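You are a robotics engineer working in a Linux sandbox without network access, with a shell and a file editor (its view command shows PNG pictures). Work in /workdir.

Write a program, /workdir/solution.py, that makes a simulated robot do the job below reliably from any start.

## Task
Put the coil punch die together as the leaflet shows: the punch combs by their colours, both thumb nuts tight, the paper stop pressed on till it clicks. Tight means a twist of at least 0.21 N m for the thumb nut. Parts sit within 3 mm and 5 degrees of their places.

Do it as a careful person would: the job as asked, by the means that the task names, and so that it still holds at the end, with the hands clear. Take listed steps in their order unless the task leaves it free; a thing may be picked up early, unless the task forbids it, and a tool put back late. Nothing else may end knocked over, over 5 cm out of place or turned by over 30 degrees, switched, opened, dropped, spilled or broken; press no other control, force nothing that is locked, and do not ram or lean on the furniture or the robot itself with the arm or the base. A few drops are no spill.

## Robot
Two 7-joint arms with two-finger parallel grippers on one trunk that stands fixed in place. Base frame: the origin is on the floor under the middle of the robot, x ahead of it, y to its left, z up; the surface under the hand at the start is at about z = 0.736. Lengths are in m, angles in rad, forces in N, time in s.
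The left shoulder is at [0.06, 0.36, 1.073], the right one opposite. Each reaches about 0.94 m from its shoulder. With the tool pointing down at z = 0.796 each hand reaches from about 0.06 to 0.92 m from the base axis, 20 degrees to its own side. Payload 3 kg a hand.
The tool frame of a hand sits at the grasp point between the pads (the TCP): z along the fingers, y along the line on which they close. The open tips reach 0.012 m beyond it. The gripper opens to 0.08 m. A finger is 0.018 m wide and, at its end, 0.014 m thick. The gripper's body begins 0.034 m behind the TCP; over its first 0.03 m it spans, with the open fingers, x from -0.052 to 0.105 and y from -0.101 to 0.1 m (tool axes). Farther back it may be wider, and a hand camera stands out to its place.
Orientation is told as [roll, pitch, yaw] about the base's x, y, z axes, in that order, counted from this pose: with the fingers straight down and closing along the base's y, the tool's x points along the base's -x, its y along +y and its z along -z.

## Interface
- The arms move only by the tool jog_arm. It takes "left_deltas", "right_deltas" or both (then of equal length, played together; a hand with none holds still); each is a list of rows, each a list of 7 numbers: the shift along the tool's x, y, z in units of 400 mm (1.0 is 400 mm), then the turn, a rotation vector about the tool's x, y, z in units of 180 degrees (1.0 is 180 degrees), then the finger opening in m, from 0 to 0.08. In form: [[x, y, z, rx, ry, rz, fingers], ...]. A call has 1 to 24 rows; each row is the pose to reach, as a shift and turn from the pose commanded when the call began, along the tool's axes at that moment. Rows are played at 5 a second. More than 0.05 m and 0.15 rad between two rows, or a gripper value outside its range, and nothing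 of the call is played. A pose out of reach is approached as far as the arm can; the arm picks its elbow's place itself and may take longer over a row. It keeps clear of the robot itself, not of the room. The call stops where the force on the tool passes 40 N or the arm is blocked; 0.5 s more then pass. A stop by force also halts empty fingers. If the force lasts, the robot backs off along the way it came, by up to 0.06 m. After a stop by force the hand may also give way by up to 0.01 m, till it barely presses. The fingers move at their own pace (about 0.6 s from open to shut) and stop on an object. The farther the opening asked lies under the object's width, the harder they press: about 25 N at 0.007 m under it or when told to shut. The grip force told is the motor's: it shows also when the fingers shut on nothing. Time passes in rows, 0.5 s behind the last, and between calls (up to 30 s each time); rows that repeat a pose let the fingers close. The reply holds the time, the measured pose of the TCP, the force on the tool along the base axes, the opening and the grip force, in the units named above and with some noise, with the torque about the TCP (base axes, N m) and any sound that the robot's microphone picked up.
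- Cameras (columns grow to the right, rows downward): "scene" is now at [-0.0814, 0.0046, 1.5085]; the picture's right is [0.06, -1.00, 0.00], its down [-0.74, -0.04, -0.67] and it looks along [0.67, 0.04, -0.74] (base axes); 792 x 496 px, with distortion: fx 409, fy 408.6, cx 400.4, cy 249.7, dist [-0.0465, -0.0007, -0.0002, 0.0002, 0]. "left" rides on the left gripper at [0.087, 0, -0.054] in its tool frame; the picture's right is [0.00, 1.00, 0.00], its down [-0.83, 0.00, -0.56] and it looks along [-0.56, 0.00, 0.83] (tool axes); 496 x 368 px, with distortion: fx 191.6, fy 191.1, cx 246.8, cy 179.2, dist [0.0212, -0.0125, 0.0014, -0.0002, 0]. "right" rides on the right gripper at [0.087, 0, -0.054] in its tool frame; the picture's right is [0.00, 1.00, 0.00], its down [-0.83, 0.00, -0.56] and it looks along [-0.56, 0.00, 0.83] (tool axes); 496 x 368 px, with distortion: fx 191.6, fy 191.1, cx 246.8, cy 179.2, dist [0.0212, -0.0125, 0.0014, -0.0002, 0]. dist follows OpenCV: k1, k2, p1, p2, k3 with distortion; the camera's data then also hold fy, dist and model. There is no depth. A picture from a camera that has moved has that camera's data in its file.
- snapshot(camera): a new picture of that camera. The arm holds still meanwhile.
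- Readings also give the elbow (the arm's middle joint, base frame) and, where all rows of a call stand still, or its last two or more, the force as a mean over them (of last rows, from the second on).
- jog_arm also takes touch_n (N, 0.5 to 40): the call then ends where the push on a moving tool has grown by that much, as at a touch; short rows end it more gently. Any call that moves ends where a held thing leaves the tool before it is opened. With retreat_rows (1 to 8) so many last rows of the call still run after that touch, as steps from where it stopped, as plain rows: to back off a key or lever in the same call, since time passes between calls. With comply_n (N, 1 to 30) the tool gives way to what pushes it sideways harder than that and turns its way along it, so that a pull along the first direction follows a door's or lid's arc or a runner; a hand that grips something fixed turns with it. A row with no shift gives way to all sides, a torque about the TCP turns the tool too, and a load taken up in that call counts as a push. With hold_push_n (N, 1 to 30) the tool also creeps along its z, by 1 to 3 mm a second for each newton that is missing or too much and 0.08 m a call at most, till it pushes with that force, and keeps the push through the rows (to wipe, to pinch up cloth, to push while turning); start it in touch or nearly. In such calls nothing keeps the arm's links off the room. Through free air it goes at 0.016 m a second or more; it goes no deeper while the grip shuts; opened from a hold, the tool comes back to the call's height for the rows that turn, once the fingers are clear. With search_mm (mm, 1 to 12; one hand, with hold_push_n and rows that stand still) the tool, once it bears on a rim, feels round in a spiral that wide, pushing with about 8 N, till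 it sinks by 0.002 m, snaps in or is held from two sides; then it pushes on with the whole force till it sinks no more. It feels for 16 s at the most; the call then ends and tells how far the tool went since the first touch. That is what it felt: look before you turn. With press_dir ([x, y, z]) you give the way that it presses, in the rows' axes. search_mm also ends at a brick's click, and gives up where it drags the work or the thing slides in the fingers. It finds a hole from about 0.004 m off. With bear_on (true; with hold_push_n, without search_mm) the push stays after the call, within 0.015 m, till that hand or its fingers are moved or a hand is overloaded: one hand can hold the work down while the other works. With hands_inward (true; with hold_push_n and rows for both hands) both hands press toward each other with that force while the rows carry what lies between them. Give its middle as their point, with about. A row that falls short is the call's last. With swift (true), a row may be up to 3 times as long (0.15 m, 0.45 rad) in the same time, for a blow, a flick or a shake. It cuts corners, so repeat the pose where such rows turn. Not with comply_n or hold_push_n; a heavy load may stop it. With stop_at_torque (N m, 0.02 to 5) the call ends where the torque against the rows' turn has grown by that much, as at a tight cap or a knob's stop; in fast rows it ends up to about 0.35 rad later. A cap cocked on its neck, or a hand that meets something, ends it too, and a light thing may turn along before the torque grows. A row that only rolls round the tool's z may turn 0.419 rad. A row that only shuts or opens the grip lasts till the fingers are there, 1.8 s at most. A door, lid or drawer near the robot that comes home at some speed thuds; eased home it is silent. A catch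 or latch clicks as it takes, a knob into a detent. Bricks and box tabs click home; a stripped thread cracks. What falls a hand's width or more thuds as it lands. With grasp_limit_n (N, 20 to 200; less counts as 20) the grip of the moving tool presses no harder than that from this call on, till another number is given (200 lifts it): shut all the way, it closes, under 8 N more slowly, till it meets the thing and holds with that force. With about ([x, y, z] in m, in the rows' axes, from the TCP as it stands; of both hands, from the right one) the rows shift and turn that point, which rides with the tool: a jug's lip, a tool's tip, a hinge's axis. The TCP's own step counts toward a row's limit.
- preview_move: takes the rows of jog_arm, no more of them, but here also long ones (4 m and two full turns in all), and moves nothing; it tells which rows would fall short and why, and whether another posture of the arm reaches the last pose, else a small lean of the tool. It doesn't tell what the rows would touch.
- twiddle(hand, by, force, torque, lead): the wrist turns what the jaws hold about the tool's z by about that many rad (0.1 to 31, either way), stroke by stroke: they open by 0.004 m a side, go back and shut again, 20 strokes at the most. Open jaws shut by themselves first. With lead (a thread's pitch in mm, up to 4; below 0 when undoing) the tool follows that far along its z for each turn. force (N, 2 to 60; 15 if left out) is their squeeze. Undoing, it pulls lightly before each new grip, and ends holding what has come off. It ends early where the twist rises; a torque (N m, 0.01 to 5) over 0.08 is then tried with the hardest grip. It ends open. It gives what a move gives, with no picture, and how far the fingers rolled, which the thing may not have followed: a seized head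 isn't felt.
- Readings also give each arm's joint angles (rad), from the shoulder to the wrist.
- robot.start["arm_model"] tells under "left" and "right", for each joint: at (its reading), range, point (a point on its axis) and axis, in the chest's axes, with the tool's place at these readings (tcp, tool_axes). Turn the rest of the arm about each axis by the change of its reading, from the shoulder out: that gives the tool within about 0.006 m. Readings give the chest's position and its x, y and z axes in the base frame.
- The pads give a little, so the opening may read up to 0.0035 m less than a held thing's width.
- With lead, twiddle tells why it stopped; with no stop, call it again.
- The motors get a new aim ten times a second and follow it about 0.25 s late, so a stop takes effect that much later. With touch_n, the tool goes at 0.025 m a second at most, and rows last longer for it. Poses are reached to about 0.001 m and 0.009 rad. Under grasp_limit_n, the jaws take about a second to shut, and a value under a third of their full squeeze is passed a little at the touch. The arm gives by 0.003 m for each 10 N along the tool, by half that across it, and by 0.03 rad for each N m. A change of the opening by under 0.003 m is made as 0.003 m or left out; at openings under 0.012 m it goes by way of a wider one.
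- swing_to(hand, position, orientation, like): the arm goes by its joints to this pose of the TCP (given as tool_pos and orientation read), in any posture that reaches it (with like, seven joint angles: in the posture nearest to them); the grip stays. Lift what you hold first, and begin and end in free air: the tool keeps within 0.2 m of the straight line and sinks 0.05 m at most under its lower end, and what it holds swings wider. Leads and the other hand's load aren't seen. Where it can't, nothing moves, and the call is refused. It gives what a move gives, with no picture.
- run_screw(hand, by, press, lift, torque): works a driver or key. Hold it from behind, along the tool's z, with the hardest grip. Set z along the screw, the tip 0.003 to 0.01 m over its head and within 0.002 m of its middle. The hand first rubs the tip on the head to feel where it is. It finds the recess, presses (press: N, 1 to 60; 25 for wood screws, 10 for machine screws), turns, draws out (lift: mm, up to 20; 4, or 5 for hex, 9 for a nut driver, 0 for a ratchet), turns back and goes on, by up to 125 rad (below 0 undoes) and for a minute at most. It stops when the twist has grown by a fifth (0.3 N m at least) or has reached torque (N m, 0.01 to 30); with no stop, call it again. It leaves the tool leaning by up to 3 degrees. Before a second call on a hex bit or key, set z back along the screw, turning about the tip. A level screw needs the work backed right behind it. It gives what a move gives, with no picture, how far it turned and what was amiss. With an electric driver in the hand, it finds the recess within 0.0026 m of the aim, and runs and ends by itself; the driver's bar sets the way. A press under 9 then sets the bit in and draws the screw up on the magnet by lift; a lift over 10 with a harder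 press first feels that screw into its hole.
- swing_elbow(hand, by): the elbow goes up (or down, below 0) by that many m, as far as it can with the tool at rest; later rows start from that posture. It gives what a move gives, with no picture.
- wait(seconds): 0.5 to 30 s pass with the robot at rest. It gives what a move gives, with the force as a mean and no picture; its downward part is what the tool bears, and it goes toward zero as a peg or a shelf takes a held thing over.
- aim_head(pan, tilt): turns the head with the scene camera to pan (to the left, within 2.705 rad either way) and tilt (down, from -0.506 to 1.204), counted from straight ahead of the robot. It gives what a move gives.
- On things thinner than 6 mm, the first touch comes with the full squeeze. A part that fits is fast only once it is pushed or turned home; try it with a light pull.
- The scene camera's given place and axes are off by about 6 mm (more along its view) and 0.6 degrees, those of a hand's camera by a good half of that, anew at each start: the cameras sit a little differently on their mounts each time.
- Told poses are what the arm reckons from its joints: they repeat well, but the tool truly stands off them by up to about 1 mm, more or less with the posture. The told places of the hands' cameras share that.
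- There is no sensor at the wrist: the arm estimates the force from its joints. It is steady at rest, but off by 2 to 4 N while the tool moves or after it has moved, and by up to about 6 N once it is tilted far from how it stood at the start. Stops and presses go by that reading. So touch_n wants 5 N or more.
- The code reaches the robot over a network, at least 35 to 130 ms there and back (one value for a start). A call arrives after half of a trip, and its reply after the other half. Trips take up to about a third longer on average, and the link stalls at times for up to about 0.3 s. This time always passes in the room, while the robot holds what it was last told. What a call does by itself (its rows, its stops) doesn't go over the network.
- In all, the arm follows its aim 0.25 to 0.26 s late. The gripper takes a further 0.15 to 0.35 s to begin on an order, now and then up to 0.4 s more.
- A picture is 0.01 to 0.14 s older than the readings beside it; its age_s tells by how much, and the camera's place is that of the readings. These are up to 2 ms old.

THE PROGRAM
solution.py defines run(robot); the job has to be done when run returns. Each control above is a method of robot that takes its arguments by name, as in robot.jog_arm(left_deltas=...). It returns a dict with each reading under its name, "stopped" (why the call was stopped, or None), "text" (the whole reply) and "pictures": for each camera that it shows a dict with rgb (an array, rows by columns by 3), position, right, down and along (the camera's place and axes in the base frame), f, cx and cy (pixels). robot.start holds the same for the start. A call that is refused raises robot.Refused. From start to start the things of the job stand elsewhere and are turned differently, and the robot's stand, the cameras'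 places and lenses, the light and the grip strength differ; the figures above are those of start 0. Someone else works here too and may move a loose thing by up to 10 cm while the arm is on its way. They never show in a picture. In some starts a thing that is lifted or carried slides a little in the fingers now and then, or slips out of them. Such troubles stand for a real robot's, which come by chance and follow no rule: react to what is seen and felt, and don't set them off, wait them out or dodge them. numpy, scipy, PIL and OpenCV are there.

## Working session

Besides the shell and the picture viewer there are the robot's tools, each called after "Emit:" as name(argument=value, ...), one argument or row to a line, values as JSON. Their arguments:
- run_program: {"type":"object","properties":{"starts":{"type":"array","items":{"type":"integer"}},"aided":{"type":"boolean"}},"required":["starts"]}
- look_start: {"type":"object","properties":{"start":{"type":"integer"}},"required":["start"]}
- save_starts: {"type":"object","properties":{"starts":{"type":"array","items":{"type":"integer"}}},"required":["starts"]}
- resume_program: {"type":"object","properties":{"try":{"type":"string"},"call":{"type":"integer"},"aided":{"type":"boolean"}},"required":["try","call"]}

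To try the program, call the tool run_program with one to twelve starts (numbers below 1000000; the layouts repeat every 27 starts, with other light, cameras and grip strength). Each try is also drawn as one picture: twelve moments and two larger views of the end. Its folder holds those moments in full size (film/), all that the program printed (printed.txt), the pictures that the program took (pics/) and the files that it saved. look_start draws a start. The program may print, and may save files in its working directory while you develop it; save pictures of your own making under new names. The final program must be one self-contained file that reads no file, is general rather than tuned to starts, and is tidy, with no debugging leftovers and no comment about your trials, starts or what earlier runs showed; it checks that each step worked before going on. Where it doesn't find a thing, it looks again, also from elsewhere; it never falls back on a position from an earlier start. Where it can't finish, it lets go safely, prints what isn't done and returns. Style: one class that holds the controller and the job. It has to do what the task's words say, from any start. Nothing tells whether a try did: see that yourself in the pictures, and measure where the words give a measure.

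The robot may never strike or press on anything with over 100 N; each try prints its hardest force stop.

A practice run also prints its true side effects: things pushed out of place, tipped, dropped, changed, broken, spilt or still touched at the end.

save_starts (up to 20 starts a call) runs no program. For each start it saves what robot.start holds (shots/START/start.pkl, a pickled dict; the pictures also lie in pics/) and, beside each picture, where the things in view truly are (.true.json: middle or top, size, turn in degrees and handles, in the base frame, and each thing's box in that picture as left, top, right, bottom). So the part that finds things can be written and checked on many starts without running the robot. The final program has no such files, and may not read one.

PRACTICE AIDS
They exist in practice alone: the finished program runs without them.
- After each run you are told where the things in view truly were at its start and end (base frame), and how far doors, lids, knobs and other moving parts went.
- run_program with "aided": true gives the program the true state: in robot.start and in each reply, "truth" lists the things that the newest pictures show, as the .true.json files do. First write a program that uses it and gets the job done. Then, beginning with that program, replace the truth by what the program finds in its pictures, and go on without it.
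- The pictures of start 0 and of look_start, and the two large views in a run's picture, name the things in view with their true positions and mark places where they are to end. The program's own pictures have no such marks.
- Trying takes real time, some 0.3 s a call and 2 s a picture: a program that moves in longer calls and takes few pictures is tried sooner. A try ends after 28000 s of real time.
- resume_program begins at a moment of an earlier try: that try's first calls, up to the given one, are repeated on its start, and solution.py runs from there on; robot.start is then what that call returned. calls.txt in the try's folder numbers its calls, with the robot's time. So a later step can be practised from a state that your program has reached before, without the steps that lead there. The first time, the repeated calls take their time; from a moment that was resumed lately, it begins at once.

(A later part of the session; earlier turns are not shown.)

```bash
cd /workdir && cat src/parts.py src/plan.py
```

```text
# ---------------------------------------------------------------- the things of the job (sizes in mm, as they look)

PILLARS = (-85, 85)
AXIS = 12


def bores(x, diameter, thickness):
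    return [hole((x, 0, k * thickness / 2), diameter, k) for k in (-1, 1)]


def plate_shape(thickness, pierced, colour):
    marks = [m for x in PILLARS for m in bores(x, 10.8, thickness)]
    marks += [m for k in range(20 * pierced) for m in bores((k - 9.5) * 6.2, 4, thickness)]
    return shape([box((0, 0, 0), (203.6, 35.6, thickness))], marks, 4, kind='plate', colour=colour)


def comb_shape(length, colour):
    pins = [rod(((k - 1.5) * 6.2, 0, -9.5 - length / 2), 2.9, length + 1) for k in range(4)]
    return shape([box((0, 0, 0), (23.6, 15.6, 19.6))] + pins, kind='comb', colour=colour)


PAN = shape([box((0, 0, 0), (131, 26, 17.6))], [stroke((-62, y, 8.8), (62, y, 8.8), 4) for y in (-10.1, 10.1)], 4,
            kind='pan', colour='orange')
DIE_PLATE = plate_shape(10, True, 'slate')
GUIDE_PLATE = plate_shape(12, True, 'gold')
TOP_BAR = plate_shape(12, False, 'steel')
COMBS = {'blue': comb_shape(21, 'blue'), 'yellow': comb_shape(23, 'yellow'), 'red': comb_shape(25, 'red')}
RING = shape([rod((0, 0, 0), 24.6, 6)], bores(0, 11.4, 6), kind='ring', colour='gold')
SLEEVE = shape([rod((0, 0, 0), 22, 20.6)], bores(0, 11.4, 20.6), kind='sleeve', colour='black')
NUT = shape([rod((0, 0, 3), 28, 11.8), rod((0, 0, -5.7), 17.5, 6.2)], bores(0, 8.5, 17.7), kind='nut', colour='steel')
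STOP = shape([rod((0, 0, 0), 20.2, 39.2)], [hole((0, 0, -19.6), 6.4, -1)], kind='stop', colour='white')

SHOE = shape([box((0, 0, 9.2), (219.7, 99.5, 13.6)), rod((-72.7, -31, 23), 5.4, 14)]
             + [s for x in PILLARS for s in (box((x + np.sign(x), AXIS, 26), (35.6, 39.6, 20)),
                                             rod((x, AXIS, 67), 10, 62), rod((x, AXIS, 105), 7.8, 14))],
             [stroke((-50, AXIS + y, 17.5), (50, AXIS + y, 17.5), 4) for y in (-16.7, 16.7)], 4,
             [rod((x, AXIS, 112.5), 7, 1) for x in PILLARS], kind='shoe', colour='green')
PEGS = [rod((x, y, 10 + h / 2), d, h) for y in (32, 96) for x, d, h in ((-75, 9, 10), (5, 16, 12), (5, 9, 22))]
PEGS += [rod((5, y, 15), 6, 10) for y in (-32, -96)]
BOARD = shape([box((0, 0, 5), (249, 259, 10))] + [box((85, 48 * k, 24), (22, 34, 28)) for k in range(-2, 3)],
              spacing=4, unseen=PEGS, kind='board', colour='wood')
SLOTS = np.array([box((85, 48 * k, 26), (10, 30, 32)) for k in range(-2, 3)])
RACK = shape([box((0, 0, 5), (238.5, 198.5, 10))] + [box((0, y, 16), (220, 9.5, 12)) for y in (-55, 55)], spacing=4,
             kind='rack', colour='wood')
LEAFLET = shape([box((0, 0, 5), (1, 420, 297), turn(Y, 0.5) @ frame((0, 0, 0.1485)))], spacing=8,
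                unseen=[box((112, 0, 30), (150, 424, 60))], kind='leaflet', colour='white')


def seat(name, form, x, z, entry, drop=0, y=AXIS):
    """A part's place on the shoe. It meets what guides it at entry above that, and may be let go at drop above it."""
    return Record(name=name, form=form, T=frame(np.array([x, y, z]) * MM), entry=entry * MM, drop=drop * MM)


STEPS = [[seat('chip pan', PAN, 0, 25.5, 20, 1)], [seat('die plate', DIE_PLATE, 0, 41.8, 76)],
         [seat('spacer ring', RING, x, 50, 66, 30) for x in PILLARS], [seat('guide plate', GUIDE_PLATE, 0, 58.8, 60)],
         [seat(f'{colour} comb', COMBS[colour], 24.8 * k, 74.7, 25 - 2 * abs(k), 12)
          for k, colour in enumerate(('blue', 'yellow', 'red', 'yellow', 'blue'), -2)],
         [seat('sleeve', SLEEVE, x, 75, 48, 12) for x in PILLARS], [seat('top bar', TOP_BAR, 0, 91.8, 27)],
         [seat('thumb nut', NUT, x, 106.7, 15, 6) for x in PILLARS], [seat('paper stop', STOP, -72.7, 36.3, 14, 3, -31)]]
PLACES = [place for step in STEPS for place in step]


# ---------------------------------------------------------------- planning: holds, postures and paths

PAD_MIDDLE, PAD_HALF = 3 * MM, 9 * MM
REVERSIBLE = ('ring', 'sleeve')
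PAD_CORNERS = np.vstack([corners(s) for s in finger_solids(0.02)[::3]])


def ground_of(things, table):
    """What the arms must keep clear of: height maps by their sideways margin in mm, and the tall solids."""
    solids = solids_of(things)
    heights = height_map(solids, table)
    tall = [corners(s)[:, 2].max() > table + 0.06 for s in solids]
    return Record(table=table, tall=solids[tall], heights=heights, maps={r: widened(heights, r) for r in (1, 4, 14)})


def room(heights, poses, points):
    """For each pose, how far the lowest of the points that ride on it lies above the map."""
    gaps, points = np.empty(len(poses), np.float32), np.float32(points)
    chunk = 300000 // len(points)
    for k in range(0, len(poses), chunk):
        T = np.float32(poses[k:k + chunk])
        P = points @ T[:, :3, :3].transpose(0, 2, 1) + T[:, None, :3, 3]
        gaps[k:k + chunk] = (P[..., 2] - heights[cells_of(P)]).min(1)
    return gaps


def headroom(ground, T, points):
    """How far the points that ride on the pose lie above all that stands near them."""
    return room(ground.maps[14], np.array([frame(4 * MM * way) @ T for way in spokes(4, 0.5)]), points).min()


def raised(T, height):
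    return frame(Z * height) @ T


def levelled(form, T):
    """The same pose of a round thing, spun about its own axis so that its y is level."""
    across = np.cross(Z, T[:3, 2])
    if not form.solids[0, 15] or norm(across) < 0.02:
        return T
    return frame(T[:3, 3], np.c_[np.cross(unit(across), T[:3, 2]), unit(across), T[:3, 2]])


def symmetries(form):
    """The turns that leave a shape as it is."""
    count = 24 if form.solids[0, 15] else 2
    flips = (0, np.pi) if form.kind in REVERSIBLE else (0,)
    return np.array([turn(Z, k * 2 * np.pi / count) @ turn(Y, flip) for flip in flips for k in range(count)])


def faces_of(form):
    """Where the jaws can close on a shape: a frame whose y is the closing line, the width, the half sizes of the
    face that the pads meet (along x and z), and a penalty."""
    body = form.solids[0]
    half, middle = body[12:15], frame(body[9:12])
    faces = [(middle, 2 * half[1], 0 if body[15] else half[0], half[2], 0)]
    if form.kind == 'comb':
        top, tip, across = half[2], form.hull[:, 2].min(), turn(Z, np.pi / 2)
        faces += [(across, 2 * half[0], half[1], half[2], 0.4),
                  (frame(Z * (tip - top) / 2) @ across, 21.5 * MM, 0, (-tip - top) / 2, 3)]
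        faces += [(frame(Z * (top + tip) / 2) @ turn(X, a) @ turn(Y, np.pi / 2), top - tip, 0, 4 * MM, 2)
                  for a in (-np.pi / 2, np.pi / 2)]
    return faces


def holds_of(form):
    """The ways to hold a shape: tool poses in its axes, the widths held, how poor each is, and its family."""
    long, rows = form.radius > 0.05, []
    leans = np.arange(-60, 61, 5) if long else np.arange(*(-100, 101) if form.kind in REVERSIBLE else (-180, 180), 10)
    for family, (face, lean) in enumerate(itertools.product(faces_of(form), np.radians(leans))):
        origin, width, half_u, half_w, penalty = face
        spots = np.stack(np.meshgrid(np.arange(-half_u, half_u + 1e-6, MM), 0, np.arange(MM / 2 - half_w, half_w, MM)),
                         -1).reshape(-1, 3)
        tool = turn(Y, lean) @ DOWN
        for u, w in itertools.product(np.arange(-3, 4) * (6 if long else 3) * MM,
                                      np.arange(half_w + 5.5 * MM, -half_w - 5 * MM, -1.5 * MM)):
            if np.array([u, 0, w]) @ tool[:3, 2] > 3 * MM:
                continue
            touch = np.clip((PAD_HALF - np.abs((spots - [u, 0, w]) @ tool[:3, :3]).max(1)) / (3 * MM), 0, 1)
            extent = np.sqrt(touch.sum()) if half_u else touch.sum() * (3 if form is RING else 1)
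            pose = origin @ frame([u, 0, w]) @ tool @ frame(-PAD_MIDDLE * Z)
            if extent > 4.5 and distance(form.solids, apply(pose, BODY_POINTS[::5])).min() > 6 * MM:
                lopsided = abs(touch @ spots[:, 0]) / touch.sum()
                rows.append((pose, width, penalty + 8 / extent + (2 * lopsided + abs(u)) / (30 * MM), family))
    return hold_set(rows)


def hold_set(rows):
    """Holds from rows of pose, width, cost and family. The holds of a family share one posture of the arm."""
    return Record(**dict(zip(('poses', 'widths', 'costs', 'families'), map(np.array, zip(*rows)))))


def sliding_holds(form):
    """Holds anywhere along a long part, good for sliding it but not for lifting it."""
    half, rows = form.solids[0, 12:15], []
    for family, (u, lean) in enumerate(itertools.product(np.linspace(-1, 1, 13) * (half[0] - 8 * MM),
                                                         np.radians(np.arange(-45, 46, 15)))):
        tip = 12 * MM * np.cos(lean) + PAD_HALF * abs(np.sin(lean))
        rows += [(frame([u, 0, half[2] + tip - depth]) @ turn(Y, lean) @ DOWN, 2 * half[1],
                  abs(lean) + 10 * abs(u) + 8 * MM / depth, family) for depth in np.array([5, 7, 9]) * MM]
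    return hold_set(rows)


TOWING_HOLD = hold_set([(frame(86 * MM * Z) @ DOWN, 10 * MM, 0, 0)])
TURNING_HOLD = hold_set([(frame(12 * MM * Z) @ DOWN, 38 * MM, 0, 0)])
PRESSING_HOLDS = hold_set([(frame(19.6 * MM * Z) @ turn(Y, lean) @ DOWN @ frame([np.sign(lean) * 8 * MM, 0, -12 * MM]),
                            0, 2 * abs(lean), k) for k, lean in enumerate(np.radians(np.arange(-40, 41, 10)))])


def resting_poses(form):
    """The poses in which a part can be left on a level surface at the origin, each with a penalty."""
    if form.kind == 'comb':
        turns = [(turn(Z, k * np.pi / 4) @ turn(axis, np.pi / 2), 0.3) for axis in (X, Y) for k in range(8)]
    elif form.solids[0, 15]:
        turns = [(np.eye(4), 0)] + [(turn(Z, k * np.pi / 4) @ turn(X, np.pi / 2), 1) for k in range(8 * (form is not RING))]
    else:
        turns = [(turn(Z, k * np.pi / 8), 0) for k in range(8)]
    return [(raised(T, -apply(T, form.hull)[:, 2].min()), penalty) for T, penalty in turns]


def free_spots(ground, bare, region, shoulders):
    """Points of the bare table with the most room round them and within easy reach, the best first."""
    def clearance(height):
        return MM * cv2.distanceTransform(np.uint8(ground.heights < ground.table + height), cv2.DIST_L2, 5)[cells_of(bare)]

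    reach = norm(bare[:, None] - shoulders[:, :2])
    worth = (3 * np.minimum(clearance(2 * MM), 0.05) + np.minimum(clearance(0.03), 0.12) + np.minimum(clearance(0.06), 0.2)
             + 4 * np.minimum(within(region, bare), 0.08) - 2 * np.maximum(reach.max(1) - 0.7, 0)
             - 2 * np.maximum(0.45 - reach.min(1), 0))
    worth[(clearance(2 * MM) < 0.03) | (within(region, bare) < 0.04)] = -np.inf
    while np.isfinite(worth.max()):
        spot = bare[worth.argmax()]
        yield np.r_[spot, ground.table]
        worth[norm(bare - spot) < 0.12] = -np.inf


def towed(T, point, shift):
    """The poses that a heavy flat thing passes through while a point of it is pulled along by the shift."""
    poses = [T]
    for step in [shift / 8] * 8:
        arm = poses[-1][:3, :3] @ (point * [1, 1, 0])
        spin = np.cross(arm, step) / (arm @ arm + 0.08 ** 2)
        poses.append(nudged(poses[-1], np.r_[step - np.cross(spin, arm), spin]))
    return np.array(poses)


def postures(arm, ground, poses, start=None):
    """The easiest posture for each tool pose that keeps the links clear, and its cost (infinite without one)."""
    q, cost = np.zeros((len(poses), 7)), np.full(len(poses), np.inf)
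    wrists = poses[:, :3, 3] - 0.207 * poses[:, :3, 2]
    near = np.flatnonzero(norm(wrists - arm.points[1]) < 0.83)
    seeds = [(0, 0), (0.8, -1.2), (-0.8, 1.2)]
    for seed in ([] if start is None else [start]) + [EASY_JOINTS + [0, 0, a, 0, b, 0, 0] for a, b in seeds]:
        if not len(near):
            break
        rows = np.tile(seed, (len(near), 1))
        if seed is not start:
            rest = forward(arm, rows[:1])[0][0, :3, :3].T @ poses[near, :3, :3]
            roll = seed[6] + np.arctan2(rest[:, 1, 0] - rest[:, 0, 1], rest[:, 0, 0] + rest[:, 1, 1])
            rows[:, 6] = np.clip((roll + np.pi) % (2 * np.pi) - np.pi, arm.low[6], arm.high[6])
        found, reached = inverse(arm, poses[near], rows)
        costs = np.where(reached & (link_room(arm, ground, found) > 0), unease(arm, found), np.inf)
        better = costs < cost[near]
        q[near[better]], cost[near[better]] = found[better], costs[better]
        near = near[cost[near] > 0.8]
    return q, cost


def link_room(arm, ground, q):
    """How far the arm's links stay from the table, from tall things and from the robot's trunk."""
    balls = link_balls(arm, q)
    tall = distance(np.vstack([ground.tall, TRUNK]), balls.reshape(-1, 3)).min(0).reshape(len(q), -1)
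    return (np.minimum(balls[..., 2] - ground.table - 0.03, tall - 0.01) - LINK_RADII).min(1)


def hand_costs(ground, poses, widths, spare, drop, care):
    """How cramped the hand is at each pose (infinite where it can't be), and by how much it must stay higher.

    The fingers need room to open by spare; a thing may be let go up to drop above its place.
    """
    cost, lift, berth = np.full(len(poses), np.inf), np.zeros(len(poses)), 4 if care == 1 else 1
    pointing = (poses[:, 2, 2] < 0.2) & (np.abs(poses[:, 2, 1]) < 0.5)
    for width in np.unique(widths):
        left = np.flatnonzero(pointing & (widths == width))
        opened = finger_points(width + spare)
        tips = PAD_CORNERS + np.sign(PAD_CORNERS[:, 1:2]) * Y * (width - 0.02) / 2
        for margin, points, gap in ((1, tips, 0.8), (berth, BODY_POINTS[::9], 3), (1, finger_points(width), 0.8),
                                    (1, opened, 0.8), (berth, BODY_POINTS, 3)):
            lift[left] = np.maximum(lift[left], care * gap * MM - room(ground.maps[margin], poses[left], points))
            left = left[lift[left] <= drop]
        near_fingers = room(ground.maps[4], poses[left], opened[::2]) + lift[left] < 0
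        near_body = room(ground.maps[14], poses[left], BODY_POINTS[::4]) + lift[left] < 8 * MM
        cost[left] = (0.5 * near_fingers + 0.3 * near_body + 0.7 * lift[left] / (drop + MM)
                      + 0.5 * (1 + poses[left, 2, 2]) + 2 * np.abs(poses[left, 2, 1]))
    return cost, lift


def hold_options(hands, ground, form, holds, T, spare, drop=0.0, care=1.0):
    """For each hand and each hold of a thing at pose T: the cost, the tool's pose and the arm's posture."""
    poses = (levelled(form, T) @ symmetries(form))[:, None] @ holds.poses
    count = poses.shape[:2]
    cramped, lift = (a.reshape(count) for a in hand_costs(ground, poses.reshape(-1, 4, 4),
                                                          np.tile(holds.widths, count[0]), spare, drop, care))
    poses[..., 2, 3] += lift
    turns, which = np.nonzero(np.isfinite(cramped))
    _, first, group = np.unique(turns * 1000 + holds.families[which], return_index=True, return_inverse=True)
    options = {}
    for hand in hands:
        q, awkward = postures(hand.arm, ground, poses[turns[first], which[first]])
        cost, rows = np.full(count, np.inf), np.zeros(count + (7,))
        cost[turns, which], rows[turns, which] = cramped[turns, which] + 0.35 * awkward[group], q[group]
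        best = cost.argmin(0), np.arange(count[1])
        options[hand.name] = Record(costs=cost[best], poses=poses[best], postures=rows[best], lifts=lift[best])
    return options


def best_transfer(hands, holds, source, target):
    """The cheapest way for one hand to take a thing at the source and leave it at the target, or None."""
    totals = np.array([holds.costs + source[h.name].costs + target[h.name].costs for h in hands])
    i, k = np.unravel_index(totals.argmin(), totals.shape)
    if not np.isfinite(totals[i, k]):
        return None
    start, end = source[hands[i].name], target[hands[i].name]
    return Record(hand=hands[i], cost=totals[i, k], width=holds.widths[k], hold=holds.poses[k], take=start.poses[k],
                  take_posture=start.postures[k], leave=end.poses[k], leave_posture=end.postures[k], drop=end.lifts[k])


def best_slide(hands, ground, holds, source, shift):
    """The cheapest of the holds at the source with which the hand can also move by the shift, or None."""
    ends = {}
    for hand in hands:
        start = source[hand.name]
        cramped = [hand_costs(ground, frame(share * shift) @ start.poses, holds.widths, 4 * MM, 0, 0.2)[0]
                   for share in np.arange(1, 9) / 8]
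        q, reached = inverse(hand.arm, frame(shift) @ start.poses, start.postures, 0)
        ends[hand.name] = Record(costs=np.where(reached, np.max(cramped, 0), np.inf), poses=frame(shift) @ start.poses,
                                 postures=q, lifts=start.lifts)
    return best_transfer(hands, holds, source, ends)


def slides_freely(ground, region, form, poses):
    """Whether a thing can pass through the poses without running into another or nearing the table's edge."""
    skin = surface_points(form.solids[:1], 5 * MM)
    gaps, inside = room(ground.heights, poses, skin), [within(region, apply(T, skin)).min() for T in poses[[0, -1]]]
    return gaps.min() > min(gaps[0], 0) - 1.5 * MM and inside[1] > min(inside[0], 0.01) - MM


def pose_of(station):
    return station.base.T @ station.T if station.base else station.T


def tool_pose(yaw, pitch):
    return turn(Z, yaw) @ turn(Y, pitch) @ DOWN


def near_posture(arm, T, q):
    """The posture next to q that reaches the pose, or None."""
    found, reached = inverse(arm, T[None], q[None], 0)
    return found[0] if reached[0] else None


def straightened(arm, a, b):
    """Postures in short steps from a to b along which the tool keeps to a straight line as far as it can."""
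    ends = forward(arm, np.array([a, b]))[0][:, :3, 3]
    count = int(max(np.abs(b - a)[:6].max() / 0.7, abs(b[6] - a[6]) / 1.6, norm(ends[1] - ends[0]) / 0.35)) + 1
    shares = np.arange(1, count + 1)[:, None] / count
    q = a + shares * (b - a)
    poses = forward(arm, q)[0]
    poses[:, :3, 3] = ends[0] + shares * (ends[1] - ends[0])
    found, reached = inverse(arm, poses, q, 0)
    return list(np.where((reached & (np.abs(found - q).max(1) < 0.6))[:, None], found, q))


def route(arm, ground, points, start, goal):
    """Postures that lead from start to goal with the links and the points on the tool clear, or None."""
    def detours(q):
        T = forward(arm, q[None])[0][0]
        inward = unit((arm.points[1] - T[:3, 3]) * [1, 1, 0])
        found = [near_posture(arm, frame(up * Z + back * inward) @ T, q) for up, back in (
            (0.04, 0), (0.09, 0), (0.15, 0), (0.05, 0.08), (0.12, 0.15), (0.22, 0.1), (0.25, 0.25))]
        return [q] + [f for f in found if f is not None]

    def leg(a, b):
        if a is b:
            return []
        stops = straightened(arm, a, b)
        q = np.vstack([np.linspace(c, d, 25)[1:] for c, d in zip([a] + stops, stops)])
        gaps = room(ground.maps[14], forward(arm, q)[0], points)
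        needed = np.minimum(np.linspace(0, 40 * MM, len(q)), np.linspace(40 * MM, 0, len(q))).clip(None, 12 * MM)
        return stops if (gaps > needed).all() and link_room(arm, ground, q[3:-3]).min() > -0.01 else None

    direct = leg(start, goal)
    if direct is not None:
        return direct
    outs = [(q, stops) for q in detours(start) for stops in [leg(start, q)] if stops is not None]
    ins = [(q, stops) for q in detours(goal) for stops in [leg(q, goal)] if stops is not None]
    for i, j in sorted(itertools.product(range(len(outs)), range(len(ins))), key=lambda ij: (max(ij), sum(ij))):
        middle = leg(outs[i][0], ins[j][0])
        if middle is not None:
            return outs[i][1] + middle + ins[j][1]
    return None


def viewpoints(hand, ground, solids, point, distances):
    """The tool poses from which a hand's camera has the point in plain view, with their postures and costs."""
    poses, costs = [], []
    for (k, away), yaw, pitch in itertools.product(enumerate(distances), np.arange(12) * np.pi / 6, (-0.25, 0.1, 0.45)):
        camera = tool_pose(yaw, pitch) @ LENS @ turn(X, -0.2)
        camera[:3, 3] = point - away * camera[:3, 2]
        if not hidden(solids, point[None] + 4 * MM * Z, camera[:3, 3])[0]:
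            poses.append(camera @ turn(X, 0.2) @ inv(LENS))
            costs.append(0.5 * k)
    poses, costs = np.reshape(poses, (-1, 4, 4)), np.array(costs)
    free = room(ground.maps[14], poses, np.vstack([BODY_POINTS[::2], finger_points(0.08)[::3]])) > 25 * MM
    q, awkward = postures(hand.arm, ground, poses[free])
    return [Record(hand=hand, T=T, q=row, cost=cost, way=unit(apply(T, LENS[:3, 3]) - point))
            for T, row, cost in zip(poses[free], q, costs[free] + 0.3 * awkward) if np.isfinite(cost)]
```

```bash
cd /workdir && cat src/geo.py src/vis.py src/kin.py
```

```text
import itertools
from functools import partial
from types import SimpleNamespace as Record

import cv2
import numpy as np
from scipy.linalg import block_diag
from scipy.spatial.transform import Rotation

X, Y, Z = np.eye(3)
MM = 0.001


# ---------------------------------------------------------------- geometry

def frame(p=(0, 0, 0), R=None):
    """A 4x4 pose from a place and a rotation matrix."""
    T = np.eye(4)
    T[:3, 3] = p
    if R is not None:
        T[:3, :3] = R
    return T


def turn(axis, angle=1.0):
    """A 4x4 pose that turns about an axis through the origin."""
    return frame(R=Rotation.from_rotvec(np.asarray(axis, float) * angle).as_matrix())


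def inv(T):
    return frame(-T[:3, :3].T @ T[:3, 3], T[:3, :3].T)


def apply(T, P):
    return np.asarray(P) @ T[:3, :3].T + T[:3, 3]


def norm(v):
    return np.sqrt(np.einsum('...i,...i->...', v, v))


def unit(v):
    return v / np.maximum(norm(v), 1e-12)[..., None]


def rotvec(R):
    return Rotation.from_matrix(R).as_rotvec()


def rotation(R):
    """The true rotation matrix nearest to a rounded one."""
    return Rotation.from_matrix(R).as_matrix()


def nudged(T, step):
    """The pose shifted by step[:3] and turned about its own origin by step[3:], both in outer axes."""
    return frame(T[:3, 3] + step[:3], Rotation.from_rotvec(step[3:]).as_matrix() @ T[:3, :3])


def offset(A, B):
    """The step that takes pose A to pose B."""
    return np.r_[B[:3, 3] - A[:3, 3], rotvec(B[:3, :3] @ A[:3, :3].T)]


def spokes(count, shift=0.0):
    """Level unit vectors all round."""
    angles = (np.arange(count) + shift) * 2 * np.pi / count
    return np.c_[np.cos(angles), np.sin(angles), 0 * angles]


def box(centre, size, T=np.eye(4)):
    """A solid block, given in mm. A row holds the rotation, the middle, the half sizes and 'is round'."""
    T = frame(np.array(centre) * MM) @ T
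    return np.r_[T[:3, :3].ravel(), T[:3, 3], np.array(size) * MM / 2, 0]


def rod(centre, diameter, length):
    """A solid cylinder along z, given in mm."""
    return np.r_[box(centre, (diameter, diameter, length))[:-1], 1]


def placed(solids, T):
    out = np.array(solids, float).reshape(-1, 16)
    out[:, :9] = (T[:3, :3] @ out[:, :9].reshape(-1, 3, 3)).reshape(-1, 9)
    out[:, 9:12] = apply(T, out[:, 9:12])
    return out


def corners(solid):
    """The corners of a block, or points round the rims of a rod."""
    around = spokes(16) if solid[15] else np.array([[1, 1, 0], [1, -1, 0], [-1, 1, 0], [-1, -1, 0]])
    return (np.vstack([around + Z, around - Z]) * solid[12:15]) @ solid[:9].reshape(3, 3).T + solid[9:12]


def inside_axes(solids, P):
    """The points in the axes of each solid: 3 x solids x points."""
    axes = solids[:, :9].reshape(-1, 3, 3).transpose(2, 0, 1)
    return axes @ P.T - (axes * solids[:, 9:12]).sum(-1, keepdims=True)


def distance(solids, P):
    """Signed distance from each solid to each point: solids x points."""
    L = inside_axes(solids, P)
    q = np.abs(L) - solids[:, 12:15].T[..., None]
    rounds = solids[:, 15] > 0
    q[0, rounds] = np.hypot(L[0, rounds], L[1, rounds]) - solids[rounds, 12:13]
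    q[1, rounds] = -1
    return np.sqrt((np.maximum(q, 0) ** 2).sum(0)) + np.minimum(q.max(0), 0)


def first_hits(solids, eye, P, slack=0.0):
    """The share of the way from the eye to each point at which it enters a solid; infinite where it doesn't."""
    if not len(P):
        return np.zeros(0)
    line = P.mean(0) - eye
    along = np.clip((solids[:, 9:12] - eye) @ line / (line @ line), 0, 1)
    gap = norm(eye + along[:, None] * line - solids[:, 9:12])
    solids = solids[gap < norm(P - eye - line).max() + norm(solids[:, 12:15])]
    start = inside_axes(solids, eye[None])
    way = inside_axes(solids, P) - start + 1e-12
    half = np.maximum(solids[:, 12:15].T[..., None] - slack, 0.1 * MM)
    t1, t2 = (-half - start) / way, (half - start) / way
    enter, leave = np.minimum(t1, t2), np.maximum(t1, t2)
    rounds = solids[:, 15] > 0
    a, d = start[:2, rounds], way[:2, rounds]
    dd, ad = (d * d).sum(0), (a * d).sum(0)
    root = ad ** 2 - dd * ((a * a).sum(0) - half[0, rounds] ** 2)
    root = np.where(root > 0, np.sqrt(np.abs(root)), -1.0)
    enter[0, rounds], leave[0, rounds] = (-ad - root) / dd, (-ad + root) / dd
    enter, leave = np.maximum(enter.max(0), 0), leave.min(0)
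    return np.where(enter < leave, enter, np.inf).min(0, initial=np.inf)


def hidden(solids, P, eye, slack=0.25 * MM):
    """Which of the points lie behind one of the solids, seen from the eye."""
    return first_hits(solids, eye, P, slack) < 1


# ---------------------------------------------------------------- the table top as a map of heights

MAP_CORNER = np.array([0.25, -0.7])
MAP_CELLS = np.array([900, 1550])


def cells_of(P):
    """The index of the 1 mm map cell under each point."""
    ij = np.clip((P[..., :2] - MAP_CORNER) / MM + 0.5, 0, MAP_CELLS - 1).astype(np.int32)
    return ij[..., 0], ij[..., 1]


def height_map(solids, table):
    """The height of the topmost surface in each map cell."""
    heights = np.full(MAP_CELLS, table, np.float32)
    for s in solids:
        (i0, i1), (j0, j1) = ((k.min(), k.max() + 1) for k in cells_of(corners(s)))
        P = np.stack(np.meshgrid(np.arange(i0, i1) * MM + MAP_CORNER[0], np.arange(j0, j1) * MM + MAP_CORNER[1],
                                 indexing='ij'), -1)
        P = np.c_[P.reshape(-1, 2), np.full(P.size // 2, s[11])]
        tops = s[11] + 100 * (1 - first_hits(s[None], s[9:12] + 100 * Z, P)).reshape(i1 - i0, j1 - j0)
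        heights[i0:i1, j0:j1] = np.maximum(heights[i0:i1, j0:j1], tops)
    return heights


def widened(heights, radius):
    """The map with all that stands on it grown sideways by a radius in mm."""
    outline = cv2.MORPH_ELLIPSE if radius < 6 else cv2.MORPH_RECT
    return cv2.dilate(heights, cv2.getStructuringElement(outline, (2 * radius + 1,) * 2))


# ---------------------------------------------------------------- shapes and their edges
# An edge row holds: place, direction, the normals of its two faces, their widths, 'shows only as an outline',
# and how telling the point is for a first search.

def box_edges(half, spacing):
    rows = []
    for k, sa, sb in itertools.product(range(3), (-1, 1), (-1, 1)):
        a, b, E = (k + 1) % 3, (k + 2) % 3, np.eye(3)
        span = half[k] - min(2 * MM, half[k] / 2)
        count = int(np.clip(2 * span / spacing + 1, 2, 40))
        rows += [np.r_[s * E[k] + sa * half[a] * E[a] + sb * half[b] * E[b], E[k], sa * E[a], sb * E[b],
                       2 * half[b], 2 * half[a], 0, count ** -0.7] for s in np.linspace(-span, span, count)]
    return np.array(rows)


def rod_edges(half, spacing):
    radius, count = half[0], 12 if half[0] < 3 * MM else 28
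    sides = zip(spokes(count), spokes(count, -0.5), spokes(count, 0.5))
    heights = np.linspace(-1, 1, max(2, int(2 * half[2] / spacing))) * (half[2] - MM)
    rows = [np.r_[radius * out + h * Z, Z, before, after, 1, 1, 1, min(0.25, radius * 100)]
            for out, before, after in sides for h in heights]
    if radius > 2 * MM:
        rows += [np.r_[radius * out + k * half[2] * Z, np.cross(Z, out), k * Z, out, 2 * radius, 2 * half[2], 0, 0.2]
                 for out in spokes(int(2 * np.pi * radius / spacing)) for k in (-1, 1)]
    return np.array(rows)


def hole(centre, diameter, facing=1):
    """The edge rows of a bore's mouth, given in mm."""
    return np.array([np.r_[(centre + diameter / 2 * out) * MM, np.cross(Z, out), facing * Z, facing * Z, 1, 1, 0,
                           0.2 if diameter > 5 else 1e-4] for out in spokes(max(8, int(diameter * 2)))])


def stroke(start, end, spacing, facing=Z):
    """The edge rows of a straight line on a face, given in mm."""
    start, end = np.array(start, float), np.array(end, float)
    count = int(norm(end - start) / spacing) + 1
    return np.array([np.r_[(start + (k + 0.5) / count * (end - start)) * MM, unit(end - start), facing, facing,
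                           1, 1, 0, 0.05] for k in range(count)])


def shape(solids, marks=(), spacing=2.0, unseen=(), **more):
    """A rigid thing: its solids and the edges to be looked for. Unseen solids block views and hands only."""
    edges = []
    for s in solids:
        rows = rod_edges(s[12:15], min(spacing, 2.5) * MM) if s[15] else box_edges(s[12:15], spacing * MM)
        rows[:, :12] = (rows[:, :12].reshape(-1, 4, 3) @ s[:9].reshape(3, 3).T).reshape(-1, 12)
        rows[:, :3] += s[9:12]
        edges.append(rows)
    every, edges = np.array([*solids, *unseen]), np.vstack([*edges, *marks])
    edges = edges[distance(every, edges[:, :3] + 0.3 * MM * (edges[:, 6:9] + edges[:, 9:12])).min(0) > -0.25 * MM]
    hull = np.vstack([corners(s) for s in every])
    order = np.argsort(np.random.default_rng(0).exponential(1 / edges[:, 15]))
    return Record(solids=every, edges=edges[order], hull=hull, radius=norm(hull).max(), **more)


def facing_eye(edges, eyes):
    """For eyes in a shape's axes: how squarely each edge's two faces are seen, and whether the edge shows."""
    facing = np.stack([eyes @ n.T - (n * edges[:, :3]).sum(1) for n in (edges[:, 6:9], edges[:, 9:12])], -1)
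    facing /= norm(eyes)[:, None, None]
    return facing, np.where(edges[:, 14] > 0, facing[..., 0] * facing[..., 1] < 0, np.maximum(*facing.T).T > 0.05)


def seen_edges(form, T, view, others):
    """The edge points of a shape at pose T that this view can show, in the shape's axes, and their trust."""
    eye = view.T[:3, 3]
    own_eye = apply(inv(T), eye)
    facing, shows = (a[0] for a in facing_eye(form.edges, own_eye[None]))
    width = facing * form.edges[:, 12:14] * view.focal / norm(own_eye)
    trust = np.where(((width > 0.4) & (width < 3)).any(1) & (form.edges[:, 14] == 0), 0.25, 1.0)
    world = apply(T, form.edges[:, :3])
    shows[shows] = in_picture(view, *project(view, world[shows]))
    shows[shows] = ~hidden(view.robot, world[shows], eye, -1.5 * MM)
    shows[shows] = ~hidden(np.vstack([placed(form.solids, T), others]), world[shows], eye)
    return form.edges[shows, :3], form.edges[shows, 3:6], trust[shows]


# ---------------------------------------------------------------- pictures

def project(view, P):
    """Pixels of base-frame points, and the points in the camera's axes."""
    C = (P - view.T[:3, 3]) @ view.T[:3, :3]
    return C[..., :2] / np.maximum(C[..., 2:], 1e-3) * view.focal + view.centre, C


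def rays(view, uv):
    return unit(np.concatenate([(uv - view.centre) / view.focal, np.ones_like(uv[..., :1])], -1) @ view.T[:3, :3].T)


def in_picture(view, uv, C, border=5):
    within = (uv > border) & (uv < view.size - 1 - border)
    return (C[..., 2] > 0.02) & within[..., 0] & within[..., 1]


def sample(image, uv, how=cv2.INTER_LINEAR):
    """The image's values at any array of pixels; zero outside it."""
    count = uv.size // 2
    width = 64 if count < 100000 else 4096
    grid = np.zeros((count // width + 1, width, 2), np.float32)
    grid.reshape(-1, 2)[:count] = uv.reshape(-1, 2)
    out = cv2.remap(image, grid, None, how)
    return out.reshape((-1,) + image.shape[2:])[:count].reshape(uv.shape[:-1] + image.shape[2:])


def edge_normals(view, P, D):
    """Pixels of edge points, the edges' normals there, and how the pixels' shift along them follows the points."""
    uv, C = project(view, P)
    xy, d = C[..., :2] / C[..., 2:], D @ view.T[:3, :3]
    along = unit(d[..., :2] - xy * d[..., 2:])
    n = np.stack([-along[..., 1], along[..., 0]], -1)
    slope = np.concatenate([n, -(n * xy).sum(-1, keepdims=True)], -1) * view.focal / C[..., 2:]
    return uv, n, slope @ view.T[:3, :3].T


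def find_edges(view, uv, n, reach):
    """How far along its normal the picture's edge lies from each pixel, and how clear that edge is (0 to 1)."""
    steps = np.arange(-reach - 1, reach + 1.01, 0.5)
    line = uv[:, None] + steps[:, None] * n[:, None]
    gx, gy = sample(view.gx, line, cv2.INTER_CUBIC), sample(view.gy, line, cv2.INTER_CUBIC)
    nx, ny = n[:, :1, None], n[:, 1:, None]
    change, aslant = norm(gx * nx + gy * ny), norm(gx * ny - gy * nx)
    strength = (np.maximum(change - aslant, 0) * sample(view.gain, line))[:, 1:-1]
    before, mid, after = change[:, :-2], change[:, 1:-1], change[:, 2:]
    worth = np.sqrt(strength) * ((mid >= before) & (mid > after)) * np.exp(-0.5 * (steps[1:-1] / reach) ** 2)
    rows, best = np.arange(len(uv)), worth.argmax(1)
    before, mid, after, strength = (a[rows, best] for a in (before, mid, after, strength))
    shift = steps[1:-1][best] + 0.25 * np.clip((after - before) / np.maximum(2 * mid - before - after, 1e-9), -1, 1)
    return shift, (worth[rows, best] > 0) * strength ** 2 / (strength ** 2 + 9)


def pixel_grid(view, step):
    return np.stack(np.meshgrid(*[np.arange((step - 1) / 2, k, step) for k in view.size]), -1)


def make_view(picture, camera, robot):
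    """A picture made ready for measuring; robot holds the solids of the arms as they stood."""
    rgb = picture['rgb'].astype(np.float32) / 255
    told = frame(picture['position'], rotation(np.array([picture[k] for k in ('right', 'down', 'along')]).T))
    view = Record(camera=camera, focal=float(picture['f']), centre=np.array([picture['cx'], picture['cy']]),
                  size=np.array(rgb.shape[1::-1]), told=told, T=told @ camera.error, robot=robot, maps={})
    lens, ideal = (np.array([[view.focal, 0, picture['cx']], [0, fy, picture['cy']], [0, 0, 1]])
                   for fy in (picture.get('fy', view.focal), view.focal))
    grid = cv2.initUndistortRectifyMap(lens, np.array(picture.get('dist', np.zeros(5)), float), None, ideal,
                                       tuple(view.size), cv2.CV_32FC1)
    rgb = np.clip(cv2.remap(rgb, *grid, cv2.INTER_CUBIC, borderMode=cv2.BORDER_REPLICATE), 0.005, None)
    uv, eye = pixel_grid(view, 4), view.T[:3, 3]
    covered = hidden(robot, eye + rays(view, uv).reshape(-1, 3), eye, -1.5 * MM).reshape(uv.shape[:2])
    view.clear = 1 - cv2.resize(np.float32(covered), tuple(view.size))
    if camera.name == 'scene':
        white = 0.75 * np.median(rgb[rgb.min(-1) >= np.percentile(rgb.min(-1), 85)], 0)
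    else:
        hand = rgb[cv2.erode(1 - view.clear, np.ones((15, 15))) > 0.9]
        white = np.median(hand[hand.min(-1) >= np.median(hand.min(-1))], 0)
    light = cv2.GaussianBlur((rgb / white) ** 2.2, (0, 0), 0.6)
    view.rgb = light ** (1 / 2.2)
    view.gx, view.gy = (cv2.Sobel(light, cv2.CV_32F, k, 1 - k, ksize=3) / 8 for k in (1, 0))
    view.gain = (norm(light) + 0.03) ** -0.55
    view.gain /= np.median(norm(view.gx) * view.gain)
    return view


def grain(view, blur):
    """A map of the picture's edges: their direction as a doubled angle (two channels), and where it is clear."""
    if blur not in view.maps:
        xx, yy, xy = ((a * b).sum(-1) * view.gain ** 2 for a, b in ((view.gx, view.gx), (view.gy, view.gy),
                                                                     (view.gx, view.gy)))
        power = xx + yy
        scale = view.clear / (np.sqrt(power * cv2.dilate(power, np.ones((5, 5)))) + 25)
        view.maps[blur] = np.dstack([cv2.GaussianBlur(a * scale, (0, 0), blur) * (1 + blur / 2)
                                     for a in (xx - yy, 2 * xy)] + [view.clear])
    return view.maps[blur]


# ---------------------------------------------------------------- fitting shapes to pictures

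def belief(T, shift, tilt, spin=None, axes=np.eye(3)):
    """An expected pose with its weight, from how far it may be shifted (mm) and turned (rad) along the axes."""
    spread = np.r_[np.ones(3) * shift * MM, np.ones(3) * tilt if spin is None else [tilt, tilt, spin]]
    both = np.kron(np.eye(2), axes)
    return T, both @ np.diag(spread ** -2.0) @ both.T


def solids_of(things):
    return np.vstack([placed(t.form.solids, t.T) for t in things] + [np.zeros((0, 16))])


def adjust(things, beliefs, views, others=(), reaches=((5, 4, 3), (2, 2, 1.5)), sway=None, cameras=()):
    """Moves the things till their edges lie on the pictures' edges, as far as the beliefs about them allow.

    sway tells for each view by how many mm it may be out of its place; the cameras' mounts are fitted as well.
    """
    sway = np.zeros(len(views)) if sway is None else np.ones(len(views)) * sway
    swayed = np.zeros((len(views), 6))
    first_view, first_camera = 6 * len(things), 6 * (len(things) + len(views))
    size = first_camera + 6 * len(cameras)
    for group in reaches:
        around = [solids_of([o for o in (*things, *others) if o is not t]) for t in things]
        sights = [(i, j, *seen_edges(t.form, t.T, v, around[i])) for i, t in enumerate(things)
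                  for j, v in enumerate(views)]
        for reach in group:
            pulls = [(offset(t.T, T), weight) for t, (T, weight) in zip(things, beliefs)]
            pulls += [(-now, belief(None, s + 1e-3, (s + 1e-3) * 0.003)[1]) for now, s in zip(swayed, sway)]
            pulls += [(offset(c.error, np.eye(4)), belief(None, 6, 0.01)[1]) for c in cameras]
            held, blocks = block_diag(*[weight for _, weight in pulls]), []
            for i, j, P, D, trust in sights:
                if len(P):
                    T, view = things[i].T, views[j]
                    P = apply(T, P)
                    uv, n, slope = edge_normals(view, P, D @ T[:3, :3].T)
                    shift, clear = find_edges(view, uv, n, reach)
                    of_view = -np.c_[slope, np.cross(P - view.T[:3, 3], slope)]
                    J, at = [slope, np.cross(P - T[:3, 3], slope), of_view], [6 * i, first_view + 6 * j]
                    for k, camera in enumerate(cameras):
                        if camera is view.camera:
                            J.append(of_view @ np.kron(np.eye(2), view.told[:3, :3]))
                            at.append(first_camera + 6 * k)
                    blocks.append((np.hstack(J), (np.array(at)[:, None] + np.arange(6)).ravel(), shift,
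                                   clear * trust * 2 / np.sqrt(1 + len(P) / 100)))
            step = np.zeros(size)
            for width in (reach, 0.4 * reach, 0.25 * reach):
                H, g = held.copy(), held @ np.concatenate([way for way, _ in pulls])
                for J, at, shift, weight in blocks:
                    weighted = J.T * (weight / (1 + ((shift - J @ step[at]) / width) ** 2) ** 2)
                    H[np.ix_(at, at)] += weighted @ J
                    g[at] += weighted @ shift
                step = np.linalg.solve(H, g)
            step = step.reshape(-1, 6)
            for t, move in zip(things, step):
                t.T = nudged(t.T, move)
            for camera, move in zip(cameras, step[first_camera // 6:]):
                camera.error = nudged(camera.error, move)
            swayed += step[len(things):len(things) + len(views)]
            for view, move, s in zip(views, swayed, sway):
                if s or cameras:
                    view.T = nudged(view.told @ view.camera.error, move)


def edge_agreement(form, T, views, others):
    """The share of a shape's visible edges that the pictures show, and how many edge points were in view."""
    hits = count = 0
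    for view in views:
        P, D, trust = seen_edges(form, T, view, others)
        if len(P):
            shift, clear = find_edges(view, *edge_normals(view, apply(T, P), D @ T[:3, :3].T)[:2], 1.5)
            hits += (trust * clear * np.exp(-0.5 * (shift / 0.6) ** 2)).sum()
            count += trust.sum()
    return hits / (count + 5), count


def sweep(form, turns, places, views, blur, points=60):
    """How well a shape's edges suit the pictures, for each of its turns (poses) at each of the places."""
    hits, count = np.zeros((2, len(places), len(turns)), np.float32)
    for view in views:
        eyes = np.einsum('nji,nj->ni', turns[:, :3, :3], view.T[:3, 3] - places.mean(0) - turns[:, :3, 3])
        shows = facing_eye(form.edges, eyes)[1]
        shows[:, 0] |= ~shows.any(1)
        which, row = np.nonzero(shows & (shows.cumsum(1) <= points))
        P, D = (np.einsum('nij,nj->ni', turns[which, :3, :3], form.edges[row, k:k + 3]) for k in (0, 3))
        P += turns[which, :3, 3]
        n = edge_normals(view, P + places.mean(0), D)[1]
        doubled = np.float32([n[:, 0] ** 2 - n[:, 1] ** 2, 2 * n[:, 0] * n[:, 1]])
        starts = np.searchsorted(which, np.arange(len(turns)))
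        lens = np.array([[view.focal, 0, view.centre[0]], [0, view.focal, view.centre[1]], [0, 0, 1]]) @ view.T[:3, :3].T
        A, B = np.float32(lens @ P.T), np.float32((places - view.T[:3, 3]) @ lens.T)
        chunk = max(1, 200000 // len(P))
        for k in range(0, len(places), chunk):
            u, v, w = A[:, None] + B[k:k + chunk].T[:, :, None]
            w = np.maximum(w, 1e-3)
            found = sample(grain(view, blur), np.stack([u / w, v / w], -1), cv2.INTER_NEAREST)
            hits[k:k + chunk] += np.add.reduceat(found[..., 0] * doubled[0] + found[..., 1] * doubled[1], starts, 1)
            count[k:k + chunk] += np.add.reduceat(found[..., 2], starts, 1)
    return hits / (count + points / 2)


# ---------------------------------------------------------------- the robot's own shape

DOWN = frame(R=np.diag([-1.0, 1.0, -1.0]))
LENS = frame([0.087, 0, -0.054], Rotation.from_matrix([[0, -0.827, -0.562], [1, 0, 0], [0, -0.562, 0.827]]).as_matrix())
PALM = np.array([box((0, 0, -44), (40, 204, 20)), box((0, 0, -82), (52, 204, 56)), box((-40, 0, -61), (25, 35, 37))])
CAMERA_BODY = np.array([box((90, 0, -64), (27, 28, 27), turn(Y, -0.6)), box((55, 0, -81), (56, 12, 12), turn(Y, -0.35))])
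TRUNK = box((-110, 0, 1100), (200, 200, 1000))
WRIST = np.array([rod((0, 0, -190), 92, 160), box((0, -60, -133), (50, 64, 46))])


def finger_solids(opening):
    inner = opening / MM / 2
    return np.array([solid for s in (-1, 1) for solid in (
        box((0, s * (inner + 7), 3), (18, 14, 18)), box((0, s * (inner + 14), -11), (19, 11, 26), turn(X, s * 0.5)),
        box((0, s * (inner + 19), -27), (21, 14, 16)))])


def surface_points(solids, spacing):
    """Points that cover the surfaces of the solids, edges and corners included."""
    out = []
    for s in solids:
        half = s[12:15]
        G = np.stack(np.meshgrid(*[np.linspace(-h, h, int(np.ceil(2 * h / spacing)) + 1) for h in half]), -1)
        G = G[(np.abs(G) > half - 1e-9).any(-1)]
        if s[15]:
            G[:, :2] *= (np.abs(G[:, :2]).max(1) / np.maximum(norm(G[:, :2]), 1e-9))[:, None]
        out.append(G @ s[:9].reshape(3, 3).T + s[9:12])
    out = np.vstack(out)
    return out[distance(np.asarray(solids), out).min(0) > -0.5 * MM]


BODY_POINTS = np.vstack([surface_points(PALM[:1], 8 * MM), surface_points(np.vstack([PALM[1:], WRIST]), 16 * MM),
                         surface_points(np.vstack([PALM[2:], CAMERA_BODY]), 8 * MM)])
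FINGER_POINTS = surface_points(finger_solids(0.02), 4.7 * MM)


def finger_points(opening):
    return FINGER_POINTS + np.sign(FINGER_POINTS[:, 1:2]) * Y * (opening - 0.02) / 2


def make_arm(model, chest):
    """One arm's joint axes and tool pose in the base frame, at the model's readings."""
    axes = unit(np.array(model['axis']) @ chest[:3, :3].T)
    points = apply(chest, model['point'])
    cross = np.array([np.cross(np.eye(3), a) for a in axes])
    tool = chest @ frame(model['tcp'], Rotation.from_matrix(np.array(model['tool_axes']).T).as_matrix())
    low, high = np.array(model['range']).T + [[0.15, 0.1, 0.15, 0.35, 0.15, 0.12, 0.15], [-0.12] * 7]
    return Record(at=np.array(model['at']), axes=axes, points=points, cross=cross, tool=tool, low=low, high=high)


def forward(arm, q):
    """For rows of joint angles: the tool poses, and the joints' points and axes."""
    T = np.tile(np.eye(4), (len(q), 1, 1))
    points, axes = np.empty((2, len(q), 7, 3))
    for j in range(7):
        points[:, j], axes[:, j] = T[:, :3, :3] @ arm.points[j] + T[:, :3, 3], T[:, :3, :3] @ arm.axes[j]
        angle = (q[:, j] - arm.at[j])[:, None, None]
        T[:, :3, :3] = T[:, :3, :3] @ (np.eye(3) + np.sin(angle) * arm.cross[j]
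                                       + (1 - np.cos(angle)) * (arm.cross[j] @ arm.cross[j]))
        T[:, :3, 3] = points[:, j] - T[:, :3, :3] @ arm.points[j]
    return T @ arm.tool, points, axes


EASY_JOINTS = np.array([0.0, 0.3, 0.0, 1.8, 0.0, 0.9, -0.8])
JOINT_UNEASE = np.array([0.25, 0.1, 0.7, 0.0, 0.25, 0.1, 0.08])


def inverse(arm, goals, q, easing=0.5, rounds=36):
    """Joint angles that reach the goal poses, found from the rows q, and whether they do."""
    q = np.array(q, float)
    low, high = arm.low, arm.high
    for k in range(rounds):
        T, points, axes = forward(arm, q)
        miss = np.c_[goals[:, :3, 3] - T[:, :3, 3], 0.3 * rotvec(goals[:, :3, :3] @ T[:, :3, :3].transpose(0, 2, 1))]
        if k == rounds - 1 or (k > 2 and not easing and np.abs(miss).max() < 1e-4):
            break
        J = np.concatenate([np.cross(axes, T[:, None, :3, 3] - points), 0.3 * axes], -1)
        wish = easing * (k < rounds - 8) * JOINT_UNEASE * (EASY_JOINTS - q)
        J *= np.where((q <= low) | (q >= high), 0.15, 1.0)[..., None] if k % 3 else 1.0
        rest = miss - (wish[:, None] @ J)[:, 0]
        step = wish + (J @ np.linalg.solve(J.transpose(0, 2, 1) @ J + 1e-4 * np.eye(6), rest[..., None]))[..., 0]
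        q = np.clip(q + step * np.minimum(1, 0.5 / (np.abs(step).max(1, keepdims=True) + 1e-9)), low, high)
    return q, norm(miss) < 0.7 * MM


def unease(arm, q):
    """How awkward postures are: far from an easy one, or near the joints' ends."""
    room = np.minimum(q - arm.low, arm.high - q)
    return (JOINT_UNEASE * (q - EASY_JOINTS) ** 2).sum(-1) + (np.maximum(0.3 - room, 0) ** 2).sum(-1) * 8


LINK_RADII = np.array([0.085] * 3 + [0.08] + [0.07] * 4 + [0.065, 0.06, 0.055])


def link_balls(arm, q):
    """Middles of balls that cover the arm from the upper arm to the wrist: postures x balls x 3."""
    T, points, _ = forward(arm, q)
    shoulder, elbow, wrist = points[:, 1], points[:, 3], points[:, 5]
    flange = T[:, :3, 3] - 0.207 * T[:, :3, 2]
    return np.stack([shoulder + s * (elbow - shoulder) for s in (0.4, 0.7, 1.0)]
                    + [elbow + s * (wrist - elbow) for s in (0.2, 0.4, 0.6, 0.8, 1.0)]
                    + [(wrist + flange) / 2, flange, flange + 0.04 * T[:, :3, 2]], 1)


def between(a, b, diameter):
    """A solid cylinder from one point to another."""
    R = Rotation.align_vectors([unit(b - a)], [Z])[0].as_matrix()
    return placed(rod((0, 0, 0), diameter, norm(b - a) / MM), frame((a + b) / 2, R))[0]


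def arm_solids(arm, q, T, opening):
    """The solids of an arm and its hand that can come in a camera's way."""
    joints = forward(arm, q[None])[1][0]
    links = [between(joints[1], joints[3], 150), between(joints[3], joints[5], 130),
             between(joints[5], apply(T, -0.207 * Z), 110)]
    return np.vstack([links, placed(np.vstack([finger_solids(opening), PALM, WRIST]), T)])
```

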